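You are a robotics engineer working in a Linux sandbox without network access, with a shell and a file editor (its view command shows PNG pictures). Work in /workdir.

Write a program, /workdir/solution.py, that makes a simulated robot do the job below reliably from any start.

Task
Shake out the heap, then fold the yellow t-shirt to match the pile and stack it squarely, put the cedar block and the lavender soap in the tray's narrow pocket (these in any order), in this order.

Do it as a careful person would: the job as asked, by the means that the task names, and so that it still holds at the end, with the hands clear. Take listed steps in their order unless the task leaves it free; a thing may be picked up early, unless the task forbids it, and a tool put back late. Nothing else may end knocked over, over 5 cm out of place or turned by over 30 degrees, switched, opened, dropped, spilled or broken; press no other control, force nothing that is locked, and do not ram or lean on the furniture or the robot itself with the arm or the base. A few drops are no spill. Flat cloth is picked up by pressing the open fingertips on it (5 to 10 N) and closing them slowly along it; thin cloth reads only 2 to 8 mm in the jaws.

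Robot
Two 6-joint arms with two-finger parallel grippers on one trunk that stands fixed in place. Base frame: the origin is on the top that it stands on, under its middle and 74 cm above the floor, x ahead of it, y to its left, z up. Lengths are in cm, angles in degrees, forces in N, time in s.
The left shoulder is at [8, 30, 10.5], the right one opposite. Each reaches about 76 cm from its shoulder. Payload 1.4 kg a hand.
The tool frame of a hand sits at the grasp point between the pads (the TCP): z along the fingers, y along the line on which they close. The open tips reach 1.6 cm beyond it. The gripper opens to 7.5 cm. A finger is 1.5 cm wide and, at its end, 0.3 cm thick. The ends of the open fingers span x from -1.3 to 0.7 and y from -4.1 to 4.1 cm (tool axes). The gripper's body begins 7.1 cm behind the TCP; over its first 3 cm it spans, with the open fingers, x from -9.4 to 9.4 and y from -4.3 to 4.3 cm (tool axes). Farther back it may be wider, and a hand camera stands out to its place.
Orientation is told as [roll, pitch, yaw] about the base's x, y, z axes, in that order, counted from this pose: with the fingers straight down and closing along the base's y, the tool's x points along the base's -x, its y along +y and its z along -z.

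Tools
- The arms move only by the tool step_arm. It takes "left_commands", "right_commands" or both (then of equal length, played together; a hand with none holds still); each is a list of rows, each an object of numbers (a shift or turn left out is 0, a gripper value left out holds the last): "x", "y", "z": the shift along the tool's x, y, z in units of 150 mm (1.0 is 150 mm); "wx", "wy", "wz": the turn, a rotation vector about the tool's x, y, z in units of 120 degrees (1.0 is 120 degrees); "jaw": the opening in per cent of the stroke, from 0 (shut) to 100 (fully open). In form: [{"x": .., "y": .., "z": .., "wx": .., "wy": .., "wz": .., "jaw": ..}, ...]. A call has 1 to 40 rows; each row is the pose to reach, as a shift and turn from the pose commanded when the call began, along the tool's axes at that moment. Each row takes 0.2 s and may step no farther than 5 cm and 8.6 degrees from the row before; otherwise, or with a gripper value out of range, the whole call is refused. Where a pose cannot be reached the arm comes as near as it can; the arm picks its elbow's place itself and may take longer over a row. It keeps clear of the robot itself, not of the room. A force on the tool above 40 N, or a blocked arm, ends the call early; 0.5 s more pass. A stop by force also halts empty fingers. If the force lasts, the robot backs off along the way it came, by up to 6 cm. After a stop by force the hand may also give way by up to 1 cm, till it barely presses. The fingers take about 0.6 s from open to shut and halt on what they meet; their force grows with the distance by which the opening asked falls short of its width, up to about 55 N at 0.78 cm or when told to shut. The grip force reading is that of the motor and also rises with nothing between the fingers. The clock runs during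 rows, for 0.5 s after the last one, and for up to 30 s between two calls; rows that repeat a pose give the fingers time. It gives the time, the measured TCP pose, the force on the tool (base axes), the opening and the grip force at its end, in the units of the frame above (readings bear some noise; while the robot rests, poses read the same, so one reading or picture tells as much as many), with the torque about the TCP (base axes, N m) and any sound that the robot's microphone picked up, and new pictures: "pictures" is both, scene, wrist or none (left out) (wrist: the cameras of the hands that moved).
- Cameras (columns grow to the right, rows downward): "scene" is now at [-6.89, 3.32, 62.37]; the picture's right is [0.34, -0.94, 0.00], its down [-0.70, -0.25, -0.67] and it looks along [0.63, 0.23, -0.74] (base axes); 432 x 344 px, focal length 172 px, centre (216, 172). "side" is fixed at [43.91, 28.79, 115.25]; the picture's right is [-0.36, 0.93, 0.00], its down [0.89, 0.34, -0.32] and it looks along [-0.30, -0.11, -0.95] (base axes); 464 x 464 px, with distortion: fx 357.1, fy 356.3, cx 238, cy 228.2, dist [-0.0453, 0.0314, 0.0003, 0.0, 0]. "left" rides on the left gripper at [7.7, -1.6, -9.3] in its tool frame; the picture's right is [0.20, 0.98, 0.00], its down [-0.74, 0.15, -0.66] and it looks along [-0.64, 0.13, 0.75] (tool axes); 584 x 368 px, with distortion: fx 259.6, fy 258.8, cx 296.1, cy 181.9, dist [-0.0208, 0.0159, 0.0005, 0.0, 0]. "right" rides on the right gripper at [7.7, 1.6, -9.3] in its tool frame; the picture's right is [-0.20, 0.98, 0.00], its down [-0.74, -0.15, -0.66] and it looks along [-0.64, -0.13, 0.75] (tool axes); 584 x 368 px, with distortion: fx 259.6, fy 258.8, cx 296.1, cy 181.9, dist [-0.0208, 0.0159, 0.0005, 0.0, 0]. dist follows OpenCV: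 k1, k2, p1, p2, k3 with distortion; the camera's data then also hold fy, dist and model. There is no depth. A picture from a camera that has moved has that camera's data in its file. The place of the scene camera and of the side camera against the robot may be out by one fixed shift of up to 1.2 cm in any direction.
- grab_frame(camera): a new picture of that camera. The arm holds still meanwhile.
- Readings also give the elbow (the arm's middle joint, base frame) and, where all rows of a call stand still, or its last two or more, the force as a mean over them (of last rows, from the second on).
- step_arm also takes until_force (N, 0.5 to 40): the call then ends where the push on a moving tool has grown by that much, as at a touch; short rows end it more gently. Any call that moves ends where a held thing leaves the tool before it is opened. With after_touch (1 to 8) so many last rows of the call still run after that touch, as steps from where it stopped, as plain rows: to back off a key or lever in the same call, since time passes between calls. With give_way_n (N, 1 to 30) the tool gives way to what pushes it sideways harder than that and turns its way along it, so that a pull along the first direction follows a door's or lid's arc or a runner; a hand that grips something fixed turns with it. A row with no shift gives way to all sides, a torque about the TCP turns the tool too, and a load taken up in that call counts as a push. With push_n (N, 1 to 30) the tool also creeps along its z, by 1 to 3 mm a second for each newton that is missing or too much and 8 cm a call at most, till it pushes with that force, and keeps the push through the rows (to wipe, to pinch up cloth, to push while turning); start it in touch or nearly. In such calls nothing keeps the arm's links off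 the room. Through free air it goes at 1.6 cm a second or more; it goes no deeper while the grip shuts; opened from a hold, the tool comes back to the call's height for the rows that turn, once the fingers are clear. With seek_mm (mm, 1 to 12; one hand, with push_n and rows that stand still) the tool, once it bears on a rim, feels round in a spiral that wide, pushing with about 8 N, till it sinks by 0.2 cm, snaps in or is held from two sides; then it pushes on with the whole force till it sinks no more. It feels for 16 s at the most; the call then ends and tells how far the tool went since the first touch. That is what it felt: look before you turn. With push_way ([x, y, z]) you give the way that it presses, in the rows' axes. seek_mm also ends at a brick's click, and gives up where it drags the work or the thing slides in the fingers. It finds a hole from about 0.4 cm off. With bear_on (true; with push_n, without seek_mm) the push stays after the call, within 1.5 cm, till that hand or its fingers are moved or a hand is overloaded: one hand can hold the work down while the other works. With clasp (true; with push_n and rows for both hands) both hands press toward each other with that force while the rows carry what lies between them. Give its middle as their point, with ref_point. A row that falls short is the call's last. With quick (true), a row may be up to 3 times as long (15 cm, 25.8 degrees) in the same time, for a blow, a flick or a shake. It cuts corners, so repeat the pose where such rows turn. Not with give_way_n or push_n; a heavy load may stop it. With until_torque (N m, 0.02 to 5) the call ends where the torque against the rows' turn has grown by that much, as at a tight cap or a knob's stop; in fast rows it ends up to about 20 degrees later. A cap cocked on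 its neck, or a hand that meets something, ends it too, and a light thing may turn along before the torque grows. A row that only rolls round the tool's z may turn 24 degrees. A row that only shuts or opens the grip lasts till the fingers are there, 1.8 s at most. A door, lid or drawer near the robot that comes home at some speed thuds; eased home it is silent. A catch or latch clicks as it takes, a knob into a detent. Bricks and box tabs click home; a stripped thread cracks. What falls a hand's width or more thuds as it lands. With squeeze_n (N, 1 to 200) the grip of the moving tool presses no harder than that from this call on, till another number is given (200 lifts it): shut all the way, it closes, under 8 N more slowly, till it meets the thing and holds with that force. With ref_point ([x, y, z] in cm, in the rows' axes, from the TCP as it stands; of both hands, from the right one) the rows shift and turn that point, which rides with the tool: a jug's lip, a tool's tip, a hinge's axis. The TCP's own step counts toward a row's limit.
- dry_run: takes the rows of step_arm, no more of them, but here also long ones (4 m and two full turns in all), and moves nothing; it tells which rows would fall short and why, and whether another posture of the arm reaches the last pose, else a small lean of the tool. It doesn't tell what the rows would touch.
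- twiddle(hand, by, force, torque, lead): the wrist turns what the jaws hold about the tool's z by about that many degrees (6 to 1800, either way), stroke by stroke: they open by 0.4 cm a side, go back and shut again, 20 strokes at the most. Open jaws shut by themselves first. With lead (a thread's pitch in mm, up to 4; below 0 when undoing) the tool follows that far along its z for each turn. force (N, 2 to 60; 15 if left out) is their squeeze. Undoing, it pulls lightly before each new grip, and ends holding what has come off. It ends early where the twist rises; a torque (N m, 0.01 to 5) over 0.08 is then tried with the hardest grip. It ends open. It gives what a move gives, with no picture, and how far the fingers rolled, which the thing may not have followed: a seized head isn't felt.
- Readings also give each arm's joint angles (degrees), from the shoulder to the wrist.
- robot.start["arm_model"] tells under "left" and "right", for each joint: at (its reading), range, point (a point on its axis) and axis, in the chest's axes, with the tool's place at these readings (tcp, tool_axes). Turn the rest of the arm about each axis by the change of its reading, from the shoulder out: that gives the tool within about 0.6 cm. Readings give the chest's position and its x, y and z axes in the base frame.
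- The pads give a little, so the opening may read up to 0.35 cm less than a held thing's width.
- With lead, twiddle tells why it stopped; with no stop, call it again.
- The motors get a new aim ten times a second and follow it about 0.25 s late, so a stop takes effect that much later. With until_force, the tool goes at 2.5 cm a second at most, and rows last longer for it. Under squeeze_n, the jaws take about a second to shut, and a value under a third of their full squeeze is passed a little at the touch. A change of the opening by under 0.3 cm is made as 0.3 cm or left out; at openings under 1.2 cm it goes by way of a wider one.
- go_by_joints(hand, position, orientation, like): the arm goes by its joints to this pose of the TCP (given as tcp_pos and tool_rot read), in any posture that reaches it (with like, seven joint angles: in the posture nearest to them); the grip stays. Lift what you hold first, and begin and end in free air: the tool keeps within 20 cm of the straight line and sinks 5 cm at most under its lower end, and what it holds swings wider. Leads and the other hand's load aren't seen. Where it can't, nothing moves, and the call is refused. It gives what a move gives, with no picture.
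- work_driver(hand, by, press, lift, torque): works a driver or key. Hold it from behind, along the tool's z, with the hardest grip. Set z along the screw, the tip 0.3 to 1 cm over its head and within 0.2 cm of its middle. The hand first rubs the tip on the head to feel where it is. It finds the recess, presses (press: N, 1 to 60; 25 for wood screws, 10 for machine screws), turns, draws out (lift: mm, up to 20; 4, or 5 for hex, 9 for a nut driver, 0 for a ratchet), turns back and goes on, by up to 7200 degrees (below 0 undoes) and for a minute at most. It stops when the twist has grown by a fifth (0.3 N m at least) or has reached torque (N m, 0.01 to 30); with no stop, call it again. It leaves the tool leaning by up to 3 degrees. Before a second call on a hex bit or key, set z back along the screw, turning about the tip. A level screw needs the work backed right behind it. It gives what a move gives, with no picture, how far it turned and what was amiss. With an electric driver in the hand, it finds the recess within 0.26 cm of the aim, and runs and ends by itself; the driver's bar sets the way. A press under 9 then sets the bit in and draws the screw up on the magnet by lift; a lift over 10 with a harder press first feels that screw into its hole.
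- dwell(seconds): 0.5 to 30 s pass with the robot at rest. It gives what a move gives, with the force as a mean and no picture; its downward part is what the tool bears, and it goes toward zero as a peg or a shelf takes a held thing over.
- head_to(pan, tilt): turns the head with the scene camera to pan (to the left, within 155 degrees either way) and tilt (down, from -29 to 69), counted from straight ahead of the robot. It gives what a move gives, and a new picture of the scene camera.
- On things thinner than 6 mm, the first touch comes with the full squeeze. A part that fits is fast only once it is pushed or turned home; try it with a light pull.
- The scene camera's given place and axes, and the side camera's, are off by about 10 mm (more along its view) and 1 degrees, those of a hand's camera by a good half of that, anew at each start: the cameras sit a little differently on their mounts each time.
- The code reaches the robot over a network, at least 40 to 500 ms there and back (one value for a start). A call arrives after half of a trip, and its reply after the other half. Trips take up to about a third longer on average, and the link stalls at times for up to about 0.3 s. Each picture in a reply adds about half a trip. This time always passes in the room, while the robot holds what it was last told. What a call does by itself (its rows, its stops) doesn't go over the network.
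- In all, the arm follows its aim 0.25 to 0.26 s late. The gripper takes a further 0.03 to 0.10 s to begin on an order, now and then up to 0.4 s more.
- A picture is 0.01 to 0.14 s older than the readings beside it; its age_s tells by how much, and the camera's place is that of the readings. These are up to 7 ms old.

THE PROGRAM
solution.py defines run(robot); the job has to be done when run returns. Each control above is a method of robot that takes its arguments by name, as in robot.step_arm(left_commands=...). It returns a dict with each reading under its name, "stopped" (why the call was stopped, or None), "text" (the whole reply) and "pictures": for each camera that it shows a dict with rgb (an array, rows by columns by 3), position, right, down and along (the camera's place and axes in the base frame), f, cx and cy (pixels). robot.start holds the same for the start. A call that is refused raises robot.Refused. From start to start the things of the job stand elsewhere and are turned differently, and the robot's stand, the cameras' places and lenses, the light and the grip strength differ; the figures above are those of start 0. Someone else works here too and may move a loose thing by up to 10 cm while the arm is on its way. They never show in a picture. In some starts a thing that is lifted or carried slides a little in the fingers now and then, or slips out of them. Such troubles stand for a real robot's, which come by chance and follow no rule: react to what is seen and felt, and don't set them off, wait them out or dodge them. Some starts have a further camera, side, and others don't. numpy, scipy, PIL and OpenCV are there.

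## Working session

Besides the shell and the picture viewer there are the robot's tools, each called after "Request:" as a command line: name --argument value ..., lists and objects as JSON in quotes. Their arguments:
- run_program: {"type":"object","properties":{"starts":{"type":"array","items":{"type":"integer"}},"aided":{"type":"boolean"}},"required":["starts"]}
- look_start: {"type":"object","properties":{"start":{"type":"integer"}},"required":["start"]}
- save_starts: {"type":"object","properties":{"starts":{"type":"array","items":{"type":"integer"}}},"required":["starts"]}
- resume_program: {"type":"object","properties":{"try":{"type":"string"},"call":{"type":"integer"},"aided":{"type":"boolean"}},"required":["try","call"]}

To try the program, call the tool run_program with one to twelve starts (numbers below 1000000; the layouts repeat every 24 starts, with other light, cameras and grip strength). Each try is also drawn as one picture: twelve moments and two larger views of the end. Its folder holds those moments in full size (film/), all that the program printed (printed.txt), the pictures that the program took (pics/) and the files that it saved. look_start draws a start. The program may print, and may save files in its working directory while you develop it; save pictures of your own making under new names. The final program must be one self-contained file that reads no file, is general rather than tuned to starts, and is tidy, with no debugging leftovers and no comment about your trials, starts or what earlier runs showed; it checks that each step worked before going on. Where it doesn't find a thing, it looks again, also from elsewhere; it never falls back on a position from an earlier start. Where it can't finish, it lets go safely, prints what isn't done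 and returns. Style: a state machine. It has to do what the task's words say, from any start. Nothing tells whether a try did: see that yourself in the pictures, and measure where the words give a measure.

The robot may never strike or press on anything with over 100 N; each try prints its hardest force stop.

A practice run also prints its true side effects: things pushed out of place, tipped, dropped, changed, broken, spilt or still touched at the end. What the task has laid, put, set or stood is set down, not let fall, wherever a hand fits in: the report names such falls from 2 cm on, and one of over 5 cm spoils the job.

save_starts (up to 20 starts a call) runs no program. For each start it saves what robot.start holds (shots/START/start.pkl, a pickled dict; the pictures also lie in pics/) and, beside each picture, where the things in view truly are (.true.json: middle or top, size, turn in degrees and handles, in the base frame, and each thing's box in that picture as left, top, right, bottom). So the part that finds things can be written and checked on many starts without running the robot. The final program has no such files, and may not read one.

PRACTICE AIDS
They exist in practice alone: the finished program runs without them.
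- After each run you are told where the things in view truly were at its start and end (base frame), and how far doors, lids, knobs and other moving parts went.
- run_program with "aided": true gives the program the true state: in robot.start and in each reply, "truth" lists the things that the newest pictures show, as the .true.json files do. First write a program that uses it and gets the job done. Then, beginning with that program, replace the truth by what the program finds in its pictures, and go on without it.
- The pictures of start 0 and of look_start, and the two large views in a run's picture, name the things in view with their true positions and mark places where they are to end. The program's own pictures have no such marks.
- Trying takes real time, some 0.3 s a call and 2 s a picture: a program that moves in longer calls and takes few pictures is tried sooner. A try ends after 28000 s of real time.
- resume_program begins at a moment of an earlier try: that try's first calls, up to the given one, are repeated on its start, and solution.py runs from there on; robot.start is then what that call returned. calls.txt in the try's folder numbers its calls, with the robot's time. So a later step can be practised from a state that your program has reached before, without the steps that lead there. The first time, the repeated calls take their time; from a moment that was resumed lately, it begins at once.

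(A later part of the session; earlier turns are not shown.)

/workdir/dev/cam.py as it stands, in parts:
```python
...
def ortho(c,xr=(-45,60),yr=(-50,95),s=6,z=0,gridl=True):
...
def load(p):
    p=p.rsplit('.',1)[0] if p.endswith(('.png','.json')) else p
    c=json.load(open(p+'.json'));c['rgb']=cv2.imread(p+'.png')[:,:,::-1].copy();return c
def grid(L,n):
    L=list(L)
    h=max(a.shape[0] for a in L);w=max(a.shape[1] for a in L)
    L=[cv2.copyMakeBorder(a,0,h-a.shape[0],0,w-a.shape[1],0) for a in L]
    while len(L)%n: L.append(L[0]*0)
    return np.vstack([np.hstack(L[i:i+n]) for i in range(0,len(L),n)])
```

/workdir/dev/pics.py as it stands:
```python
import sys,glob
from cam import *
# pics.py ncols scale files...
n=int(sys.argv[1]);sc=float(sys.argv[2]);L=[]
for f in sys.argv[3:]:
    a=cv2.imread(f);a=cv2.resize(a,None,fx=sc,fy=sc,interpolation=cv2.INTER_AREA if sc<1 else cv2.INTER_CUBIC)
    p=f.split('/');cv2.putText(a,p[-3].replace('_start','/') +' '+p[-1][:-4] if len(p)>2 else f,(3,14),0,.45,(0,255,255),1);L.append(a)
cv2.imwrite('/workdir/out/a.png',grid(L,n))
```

Request:
run_program --starts '[13,37,61,85,109,133,157,181]' --aided true

```text
start 13: the program ran to its end; ended at 38 s after 11 calls; force stops 0; side effects: none; picture: runs/008_start13/film.png
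truly, at the start (base frame, cm): yellow t-shirt middle [30.5, -0.4, 3.2], its own corners (two of the hem, then the upper outer ends) [[37.9, 2.6, 0.1], [31.3, -0.5, 0.1], [22.6, 7.4, 0.1], [38.2, -5.9, 0.1]], the middle of its top edge [21.9, -1.0, 0.5], 21% lying open; cedar block middle [37.9, -25.5, 1.0], turned 116.0 degrees; tray's narrow pocket top [16.3, 53.0, 0.4], turned 90.0 degrees; lavender soap middle [28.1, -23.2, 1.0], turned 97.0 degrees; folded t-shirt middle [33.9, 53.2, 3.6], turned 91.0 degrees; folded t-shirt middle [33.1, 53.1, 1.5], turned 89.0 degrees; drawer tray middle [30.5, 53.0, 1.3], turned 90.0 degrees
truly, at the end (base frame, cm): yellow t-shirt middle [25.0, -3.9, 0.7], its own corners (two of the hem, then the upper outer ends) [[44.7, -20.3, 0.4], [46.1, 11.0, 1.3], [15.8, 16.1, 0.6], [16.4, -20.8, 2.3]], the middle of its top edge [22.7, -2.4, 0.2], 73% lying open; cedar block middle [37.9, -25.5, 1.0], turned 116.0 degrees; tray's narrow pocket top [16.3, 53.0, 0.4], turned 90.0 degrees; lavender soap middle [28.1, -23.2, 1.0], turned 97.0 degrees; folded t-shirt middle [33.9, 53.2, 3.6], turned 91.0 degrees; drawer tray middle [30.5, 53.0, 1.3], turned 90.0 degrees; folded t-shirt middle [33.1, 53.1, 1.5], turned 89.0 degrees

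start 37: the program ran to its end; ended at 36 s after 11 calls; force stops 0; side effects: none; picture: runs/008_start37/film.png
truly, at the start (base frame, cm): yellow t-shirt middle [30.5, -0.4, 3.2], its own corners (two of the hem, then the upper outer ends) [[37.9, 2.6, 0.1], [31.3, -0.5, 0.1], [22.6, 7.4, 0.1], [38.2, -5.9, 0.1]], the middle of its top edge [21.9, -1.0, 0.5], 21% lying open; cedar block middle [37.9, -25.5, 1.0], turned 116.0 degrees; tray's narrow pocket top [16.3, 53.0, 0.4], turned 90.0 degrees; lavender soap middle [28.1, -23.2, 1.0], turned 97.0 degrees; folded t-shirt middle [33.9, 53.2, 3.6], turned 91.0 degrees; folded t-shirt middle [33.1, 53.1, 1.5], turned 89.0 degrees; drawer tray middle [30.5, 53.0, 1.3], turned 90.0 degrees
truly, at the end (base frame, cm): yellow t-shirt middle [26.2, -3.4, 0.6], its own corners (two of the hem, then the upper outer ends) [[45.4, -20.3, 0.3], [47.1, 11.1, 1.3], [17.3, 18.1, 1.8], [21.7, -23.9, 0.6]], the middle of its top edge [24.4, -1.8, 0.2], 74% lying open; cedar block middle [37.9, -25.5, 1.0], turned 116.0 degrees; tray's narrow pocket top [16.3, 53.0, 0.4], turned 90.0 degrees; lavender soap middle [26.4, -24.5, 1.0], turned 129.0 degrees; folded t-shirt middle [33.9, 53.2, 3.6], turned 91.0 degrees; drawer tray middle [30.5, 53.0, 1.3], turned 90.0 degrees; folded t-shirt middle [33.1, 53.1, 1.5], turned 89.0 degrees

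start 61: the program ran to its end; ended at 35 s after 11 calls; force stops 0; side effects: none; picture: runs/008_start61/film.png
truly, at the start (base frame, cm): yellow t-shirt middle [30.5, -0.4, 3.2], its own corners (two of the hem, then the upper outer ends) [[37.9, 2.6, 0.1], [31.3, -0.5, 0.1], [22.6, 7.4, 0.1], [38.2, -5.9, 0.1]], the middle of its top edge [21.9, -1.0, 0.5], 21% lying open; cedar block middle [37.9, -25.5, 1.0], turned 116.0 degrees; tray's narrow pocket top [16.3, 53.0, 0.4], turned 90.0 degrees; lavender soap middle [28.1, -23.2, 1.0], turned 97.0 degrees; folded t-shirt middle [33.9, 53.2, 3.6], turned 91.0 degrees; folded t-shirt middle [33.1, 53.1, 1.5], turned 89.0 degrees; drawer tray middle [30.5, 53.0, 1.3], turned 90.0 degrees
truly, at the end (base frame, cm): yellow t-shirt middle [24.9, -2.1, 0.7], its own corners (two of the hem, then the upper outer ends) [[44.1, -18.7, 1.2], [46.0, 11.7, 1.4], [17.5, 18.2, 0.7], [20.6, -21.7, 0.6]], the middle of its top edge [22.1, -0.2, 0.2], 73% lying open; cedar block middle [37.9, -25.5, 1.0], turned 116.0 degrees; lavender soap middle [28.1, -23.2, 1.0], turned 97.0 degrees; folded t-shirt middle [33.9, 53.2, 3.6], turned 91.0 degrees; drawer tray middle [30.5, 53.0, 1.3], turned 90.0 degrees; folded t-shirt middle [33.1, 53.1, 1.5], turned 89.0 degrees

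start 85: the program ran to its end; ended at 40 s after 11 calls; force stops 0; side effects: none; picture: runs/008_start85/film.png
truly, at the start (base frame, cm): yellow t-shirt middle [30.5, -0.4, 3.2], its own corners (two of the hem, then the upper outer ends) [[37.9, 2.6, 0.1], [31.3, -0.5, 0.1], [22.6, 7.4, 0.1], [38.2, -5.9, 0.1]], the middle of its top edge [21.9, -1.0, 0.5], 21% lying open; cedar block middle [37.9, -25.5, 1.0], turned 116.0 degrees; tray's narrow pocket top [16.3, 53.0, 0.4], turned 90.0 degrees; lavender soap middle [28.1, -23.2, 1.0], turned 97.0 degrees; folded t-shirt middle [33.9, 53.2, 3.6], turned 91.0 degrees; folded t-shirt middle [33.1, 53.1, 1.5], turned 89.0 degrees; drawer tray middle [30.5, 53.0, 1.3], turned 90.0 degrees
truly, at the end (base frame, cm): yellow t-shirt middle [25.1, -3.2, 0.7], its own corners (two of the hem, then the upper outer ends) [[44.7, -18.7, 1.5], [45.2, 11.5, 1.3], [16.0, 17.1, 1.6], [21.5, -23.0, 0.1]], the middle of its top edge [23.9, -1.7, 0.2], 71% lying open; cedar block middle [37.9, -25.5, 1.0], turned 116.0 degrees; tray's narrow pocket top [16.3, 53.0, 0.4], turned 90.0 degrees; lavender soap middle [28.1, -23.2, 1.0], turned 97.0 degrees; folded t-shirt middle [33.9, 53.2, 3.6], turned 91.0 degrees; drawer tray middle [30.5, 53.0, 1.3], turned 90.0 degrees; folded t-shirt middle [33.1, 53.1, 1.5], turned 89.0 degrees

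start 109: the program ran to its end; ended at 89 s after 24 calls; force stops 0; side effects: none; picture: runs/008_start109/film.png
truly, at the start (base frame, cm): yellow t-shirt middle [30.5, -0.4, 3.2], its own corners (two of the hem, then the upper outer ends) [[37.9, 2.6, 0.1], [31.3, -0.5, 0.1], [22.6, 7.4, 0.1], [38.2, -5.9, 0.1]], the middle of its top edge [21.9, -1.0, 0.5], 21% lying open; cedar block middle [37.9, -25.5, 1.0], turned 116.0 degrees; tray's narrow pocket top [16.3, 53.0, 0.4], turned 90.0 degrees; lavender soap middle [28.1, -23.2, 1.0], turned 97.0 degrees; folded t-shirt middle [33.9, 53.2, 3.6], turned 91.0 degrees; folded t-shirt middle [33.1, 53.1, 1.5], turned 89.0 degrees; drawer tray middle [30.5, 53.0, 1.3], turned 90.0 degrees
truly, at the end (base frame, cm): yellow t-shirt middle [20.2, 9.6, 1.0], its own corners (two of the hem, then the upper outer ends) [[19.5, -18.4, 0.2], [33.6, 2.9, 0.3], [21.4, 23.6, 0.1], [33.8, 4.6, 0.1]], the middle of its top edge [21.7, 26.3, 2.6], 43% lying open; cedar block middle [37.9, -25.5, 1.0], turned 116.0 degrees; tray's narrow pocket top [16.3, 53.0, 0.4], turned 90.0 degrees; lavender soap middle [28.1, -23.2, 1.0], turned 97.0 degrees; folded t-shirt middle [33.9, 53.2, 3.6], turned 91.0 degrees; drawer tray middle [30.5, 53.0, 1.3], turned 90.0 degrees; folded t-shirt middle [33.1, 53.1, 1.5], turned 89.0 degrees

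start 133: the program ran to its end; ended at 75 s after 24 calls; force stops 0; side effects: none; picture: runs/008_start133/film.png
truly, at the start (base frame, cm): yellow t-shirt middle [30.5, -0.4, 3.2], its own corners (two of the hem, then the upper outer ends) [[37.9, 2.6, 0.1], [31.3, -0.5, 0.1], [22.6, 7.4, 0.1], [38.2, -5.9, 0.1]], the middle of its top edge [21.9, -1.0, 0.5], 21% lying open; cedar block middle [37.9, -25.5, 1.0], turned 116.0 degrees; tray's narrow pocket top [16.3, 53.0, 0.4], turned 90.0 degrees; lavender soap middle [28.1, -23.2, 1.0], turned 97.0 degrees; folded t-shirt middle [33.9, 53.2, 3.6], turned 91.0 degrees; folded t-shirt middle [33.1, 53.1, 1.5], turned 89.0 degrees; drawer tray middle [30.5, 53.0, 1.3], turned 90.0 degrees
truly, at the end (base frame, cm): yellow t-shirt middle [30.0, 1.4, 0.6], its own corners (two of the hem, then the upper outer ends) [[51.7, -13.0, 1.3], [50.4, 17.8, 1.1], [19.1, 22.7, 0.4], [20.9, -21.9, 0.1]], the middle of its top edge [17.5, 0.2, 0.2], 88% lying open; cedar block middle [37.9, -25.5, 1.0], turned 116.0 degrees; tray's narrow pocket top [16.3, 53.0, 0.4], turned 90.0 degrees; lavender soap middle [28.1, -23.2, 1.0], turned 97.0 degrees; folded t-shirt middle [33.9, 53.2, 3.6], turned 91.0 degrees; drawer tray middle [30.5, 53.0, 1.3], turned 90.0 degrees; folded t-shirt middle [33.1, 53.1, 1.5], turned 89.0 degrees

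start 157: the program ran to its end; ended at 80 s after 24 calls; force stops 0; side effects: none; picture: runs/008_start157/film.png
truly, at the start (base frame, cm): yellow t-shirt middle [30.5, -0.4, 3.2], its own corners (two of the hem, then the upper outer ends) [[37.9, 2.6, 0.1], [31.3, -0.5, 0.1], [22.6, 7.4, 0.1], [38.2, -5.9, 0.1]], the middle of its top edge [21.9, -1.0, 0.5], 21% lying open; cedar block middle [37.9, -25.5, 1.0], turned 116.0 degrees; tray's narrow pocket top [16.3, 53.0, 0.4], turned 90.0 degrees; lavender soap middle [28.1, -23.2, 1.0], turned 97.0 degrees; folded t-shirt middle [33.9, 53.2, 3.6], turned 91.0 degrees; folded t-shirt middle [33.1, 53.1, 1.5], turned 89.0 degrees; drawer tray middle [30.5, 53.0, 1.3], turned 90.0 degrees
truly, at the end (base frame, cm): yellow t-shirt middle [29.7, 5.9, 0.8], its own corners (two of the hem, then the upper outer ends) [[19.2, -15.2, 1.5], [41.5, -10.8, 0.2], [46.8, 19.1, 0.1], [31.3, 9.4, 1.5]], the middle of its top edge [27.3, 17.7, 1.3], 66% lying open; cedar block middle [37.9, -25.5, 1.0], turned 116.0 degrees; lavender soap middle [19.2, -24.3, 1.0], turned 95.0 degrees; folded t-shirt middle [33.9, 53.2, 3.6], turned 91.0 degrees; drawer tray middle [30.5, 53.0, 1.3], turned 90.0 degrees; folded t-shirt middle [33.1, 53.1, 1.5], turned 89.0 degrees

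start 181: the program ran to its end; ended at 75 s after 24 calls; force stops 0; side effects: none; picture: runs/008_start181/film.png
truly, at the start (base frame, cm): yellow t-shirt middle [30.5, -0.4, 3.2], its own corners (two of the hem, then the upper outer ends) [[37.9, 2.6, 0.1], [31.3, -0.5, 0.1], [22.6, 7.4, 0.1], [38.2, -5.9, 0.1]], the middle of its top edge [21.9, -1.0, 0.5], 21% lying open; cedar block middle [37.9, -25.5, 1.0], turned 116.0 degrees; tray's narrow pocket top [16.3, 53.0, 0.4], turned 90.0 degrees; lavender soap middle [28.1, -23.2, 1.0], turned 97.0 degrees; folded t-shirt middle [33.9, 53.2, 3.6], turned 91.0 degrees; folded t-shirt middle [33.1, 53.1, 1.5], turned 89.0 degrees; drawer tray middle [30.5, 53.0, 1.3], turned 90.0 degrees
truly, at the end (base frame, cm): yellow t-shirt middle [27.7, -0.7, 0.7], its own corners (two of the hem, then the upper outer ends) [[37.0, 2.7, 1.1], [17.7, 22.4, 1.4], [46.3, 12.0, 0.8], [19.3, -24.3, 1.0]], the middle of its top edge [38.5, -12.7, 0.2], 61% lying open; cedar block middle [37.9, -25.5, 1.0], turned 116.0 degrees; tray's narrow pocket top [16.3, 53.0, 0.4], turned 90.0 degrees; lavender soap middle [28.1, -23.2, 1.0], turned 97.0 degrees; folded t-shirt middle [33.9, 53.2, 3.6], turned 91.0 degrees; drawer tray middle [30.5, 53.0, 1.3], turned 90.0 degrees; folded t-shirt middle [33.1, 53.1, 1.5], turned 89.0 degrees
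```

```bash
cd /workdir; cut -c1-170 runs/008_start109/log.txt | grep -v taken; python3 dev/pics.py 4 0.8 $(for s in 13 37 61 85 109 133 157 181; do ls runs/008_start$s/pics/*_scene.png | tail -3; ls runs/008_start$s/pics/*_side.png | tail -1; done)
```

```text
[1] go_by_joints  t=1.1 real=1 
      r [30.3, -29.78, 16.19] [0.4, -0.8, -0.1] F [2.0, -0.5, 1.2] o 7.5 0.0 cmd [ 30. -30.  16.]
[2] go_by_joints  t=2.1 real=3 
      l [30.19, 29.78, 16.16] [-0.3, -0.3, 0.3] F [3.0, 0.6, 2.7] o 7.5 0.1 cmd [30. 30. 16.]
[3] head_to  t=3.6 real=5 
      shirt [[37.9, 2.6, 0.1], [31.3, -0.5, 0.1], [22.6, 7.4, 0.1], [38.2, -5.9, 0.1]] neck [21.9, -1.0, 0.5] open 0.21 top 11.1
[4] step_arm over t=7.9 real=10 
      l [23.14, 6.98, 14.05] [-0.5, -0.1, -133.9] F [-1.6, 4.3, -3.1] o 4.1 0.1 cmd [23.3  6.7 14. ]
[5] step_arm down t=9.6 real=25 
      l [23.46, 6.28, 2.01] [0.8, -0.4, -134.5] F [-1.4, -1.0, 10.9] o 4.08 0.0 cmd [23.3  6.7  0.6]
[6] step_arm shut t=21.8 real=171 
      l [23.82, 6.09, 2.0] [1.9, 0.1, -134.5] F [-1.4, -0.4, 7.2] o 0.37 22.7 cmd [23.3  6.7  0.6]
      shirt [[37.9, 2.6, 0.2], [31.0, -0.2, 0.1], [24.1, 6.1, 0.0], [38.2, -5.9, 0.1]] neck [21.7, -0.9, 0.5] open 0.2 top 10.6
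[7] step_arm lift t=27.1 real=229 
      l [33.18, -7.95, 59.14] [179.0, -74.0, 126.2] F [-2.8, 4.5, -7.3] o 0.35 21.4 cmd [33. -8. 60.]
[8] step_arm shake t=30.5 real=258 
      l [33.04, -7.74, 59.4] [179.3, -72.1, 126.0] F [-1.4, 1.9, -4.6] o 0.34 21.1 cmd [33. -8. 60.]
      shirt [[31.8, -10.7, 17.2], [36.7, -4.1, 32.5], [34.5, -10.1, 59.3], [37.1, -4.3, 17.5]] neck [36.4, -14.9, 38.8] open 0.09 top 61.4
[9] step_arm lay t=34.6 real=295 
      l [30.17, 24.47, 5.46] [-0.6, -1.1, -12.3] F [0.6, -2.0, 1.2] o 0.34 20.5 cmd [30.  24.8  5. ]
      shirt [[28.2, -16.7, 0.7], [31.1, 0.4, 0.5], [31.1, 24.4, 3.5], [32.9, -10.9, 1.4]] neck [34.3, 4.3, 3.4] open 0.31 top 6.7
[10] step_arm over t=36.1 real=309 
      r [28.05, -15.6, 14.1] [0.1, 0.9, -10.8] F [-3.0, -2.2, -1.8] o 4.1 0.1 cmd [ 28.5 -15.2  14. ]
[11] step_arm down t=37.8 real=328 
      r [28.56, -15.18, 1.78] [1.0, -0.1, -10.9] F [0.2, -1.0, 9.3] o 4.08 0.2 cmd [ 28.5 -15.2   0.6]
[12] step_arm shut t=50.0 real=437 
      r [28.75, -14.68, 1.79] [2.3, -0.3, -11.0] F [1.8, 0.5, 7.5] o 0.34 19.3 cmd [ 28.5 -15.2   0.6]
      shirt [[28.8, -15.0, 0.5], [31.1, 0.4, 0.5], [31.0, 24.5, 3.4], [33.0, -11.2, 1.2]] neck [34.2, 4.3, 3.3] open 0.31 top 6.6
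[13] step_arm release t=52.7 real=456 
      l [28.02, 35.8, 15.8] [-0.1, 0.8, 0.2] F [-0.9, -1.1, -2.3] o 3.74 0.1 cmd [28. 36. 16.]
[14] step_arm lift t=57.4 real=485 
      r [33.2, 7.91, 59.18] [-179.6, -74.1, -125.9] F [-3.9, -3.6, -7.2] o 0.32 19.1 cmd [33.  8. 60.]
[15] step_arm shake t=60.7 real=507 
      r [32.43, 8.1, 59.21] [179.4, -72.4, -124.7] F [-0.2, -1.4, -3.2] o 0.32 18.8 cmd [33.  8. 60.]
      shirt [[33.1, 9.6, 58.8], [32.5, 17.9, 30.9], [31.5, 9.4, 9.6], [35.6, 8.9, 26.8]] neck [39.3, 11.6, 17.1] open 0.1 top 60.0
[16] step_arm lay t=65.2 real=537 
      r [30.03, -32.12, 5.43] [0.7, -0.6, -5.6] F [-2.0, 0.5, 0.8] o 0.3 18.0 cmd [ 30.  -32.4   5. ]
      shirt [[30.1, -32.0, 4.1], [15.9, -8.0, 1.3], [31.9, 5.7, 0.1], [32.9, -0.6, 2.1]] neck [35.4, 9.5, 1.1] open 0.43 top 5.3
[17] step_arm over t=67.3 real=553 
      l [31.46, 4.38, 14.01] [-2.9, -3.5, -8.4] F [-3.8, 4.9, -3.8] o 4.14 0.1 cmd [31.7  4.2 14. ]
[18] step_arm down t=69.0 real=567 
      l [31.73, 3.86, 2.36] [-1.0, -0.6, -8.5] F [3.7, -2.1, 11.0] o 4.13 0.0 cmd [31.7  4.2  0.6]
[19] step_arm shut t=76.0 real=648 
      l [31.69, 3.71, 2.39] [-1.8, -0.7, -8.4] F [0.9, -0.8, 9.2] o 0.61 29.6 cmd [31.7  4.2  0.6]
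      shirt [[30.1, -32.0, 4.1], [15.8, -8.0, 1.2], [31.6, 4.7, 0.0], [33.3, -0.3, 0.5]] neck [34.3, 7.7, 0.2] open 0.42 top 5.3
[20] step_arm spread t=79.7 real=688 
      l [51.3, 20.94, 43.08] [-14.3, -83.2, -6.2] F [-4.9, -4.9, -5.2] o 0.48 57.6 cmd [52.  23.5 44. ]
      r [51.15, -21.15, 43.4] [14.0, -83.9, 6.5] F [-4.6, 5.0, -5.5] o 0.32 18.8 cmd [ 52.  -23.5  44. ]
      shirt [[52.4, -20.3, 42.8], [57.3, 2.5, 23.8], [55.0, 17.9, 39.5], [57.4, 5.8, 28.7]] neck [56.4, 21.8, 41.1] open 0.19 top 44.4
[21] step_arm shake t=82.2 real=705 
      l [51.62, 20.85, 44.59] [-14.3, -85.7, -6.1] F [-0.2, -3.0, 0.6] o 0.45 58.4 cmd [52.  23.5 44. ]
      r [51.21, -21.43, 44.19] [13.6, -86.0, 6.8] F [-0.8, 4.7, 0.4] o 0.3 19.0 cmd [ 52.  -23.5  44. ]
      shirt [[52.6, -20.6, 43.7], [50.3, 2.9, 25.0], [55.7, 17.7, 40.7], [55.0, 4.0, 31.5]] neck [56.6, 22.3, 42.4] open 0.19 top 46.2
[22] step_arm lay t=86.4 real=737 
      l [18.77, 20.66, 3.96] [-7.0, -5.3, -14.5] F [2.1, -4.9, 1.6] o 0.45 58.1 cmd [15.  23.5  3. ]
      r [18.66, -20.73, 3.84] [7.0, -5.1, 14.1] F [0.3, 5.2, 1.2] o 0.35 20.2 cmd [ 15.  -23.5   3. ]
      > left hand out of reach, approached as far as the arm can: row 17 (row 17: the arm would meet the robot's body; short by 2.4 cm and 2.0 degrees)
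      > right hand out of reach, approached as far as the arm can: row 17 (row 17: the arm would meet the robot's body; short by 2.5 cm and 2.0 degrees)
[23] step_arm release t=89.0 real=752 
      l [25.78, 40.42, 16.57] [0.4, -1.9, 0.4] F [-3.0, -2.6, -3.1] o 3.74 0.0 cmd [24. 40. 16.]
      r [25.93, -40.14, 16.69] [-0.2, -1.6, 0.2] F [-2.7, 1.1, -3.7] o 3.74 0.0 cmd [ 24. -40.  16.]
      shirt [[19.5, -18.4, 0.2], [33.6, 2.9, 0.3], [21.4, 23.6, 0.1], [33.8, 4.6, 0.1]] neck [21.7, 26.3, 2.6] open 0.43 top 4.1
[24] grab_frame side t=89.0 real=753 
      shirt [[19.5, -18.4, 0.2], [33.6, 2.9, 0.3], [21.4, 23.6, 0.1], [33.8, 4.6, 0.1]] neck [21.7, 26.3, 2.6] open 0.43 top 4.1
```

View /workdir/out/a.png

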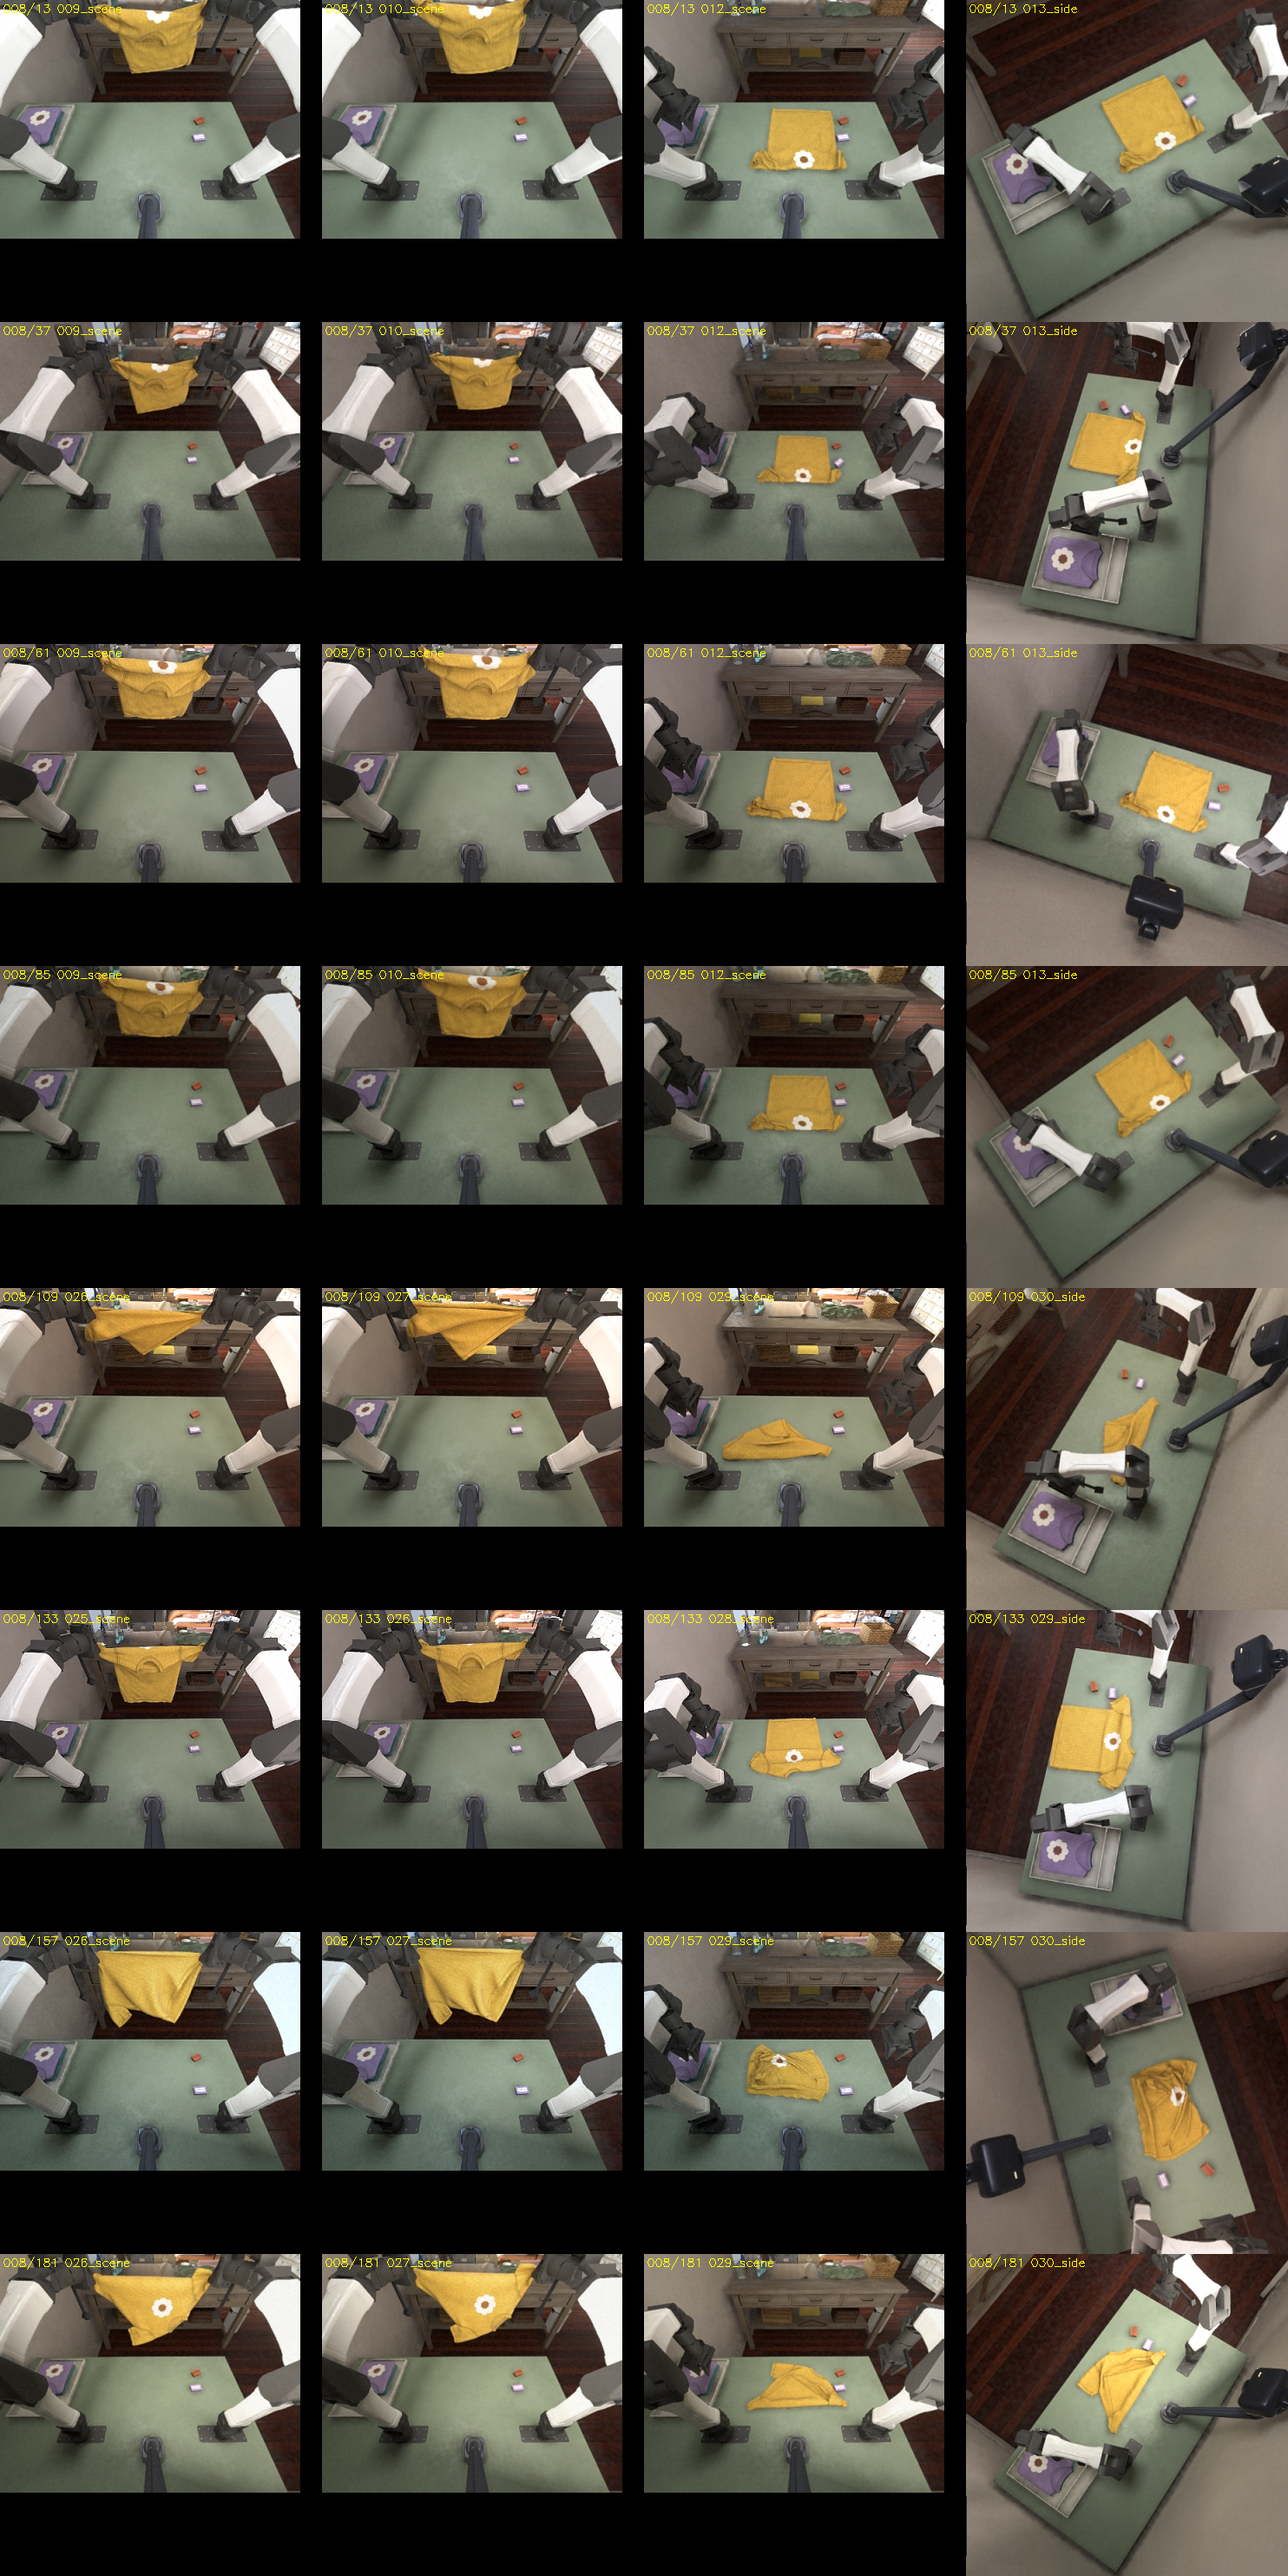

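```bash
cd /workdir
for s in 13 37 61 85 109 133 157 181; do echo $s $(grep -B2 -A2 shut runs/008_start$s/log.txt | awk '/^\[/{for(i=1;i<=NF;i++) if($i~/^t=/){t=substr($i,3); if($3=="shut") printf "| dt %.1f ", t-p; p=t; sh=($3=="shut")}} / o /{if(sh) for(i=1;i<=NF;i++) if($i=="o") printf "%s/%s ",$(i+1),$(i+2)}'); done
cd dev; python3 -c "
from cam import *
import glob
L=[]
for s in (13,133):
  for c in ('scene','side'):
    L.append(ortho(load(sorted(glob.glob(f'../runs/008_start{s}/pics/*_{c}.png'))[-1]),xr=(5,58),yr=(-30,30),s=11))
cv2.imwrite('../out/a.png',grid(L,2))
"
```

```text
13 | dt 18.5 0.41/18.3 0.52/58.5
37 | dt 21.5 0.43/20.4 0.34/44.9
61 | dt 17.8 0.29/57.7 0.32/57.4
85 | dt 23.1 0.35/21.7 0.36/25.1
109 | dt 12.2 0.37/22.7 | dt 12.2 0.34/19.3 | dt 7.0 0.61/29.6
133 | dt 3.2 0.3/57.7 | dt 7.6 0.22/27.1 | dt 8.1 0.34/58.0
157 | dt 7.8 0.31/58.2 | dt 7.8 0.29/58.3 | dt 7.2 0.27/7.2
181 | dt 7.4 0.3/58.5 | dt 3.7 0.33/57.8 | dt 2.9 0.3/35.2
```

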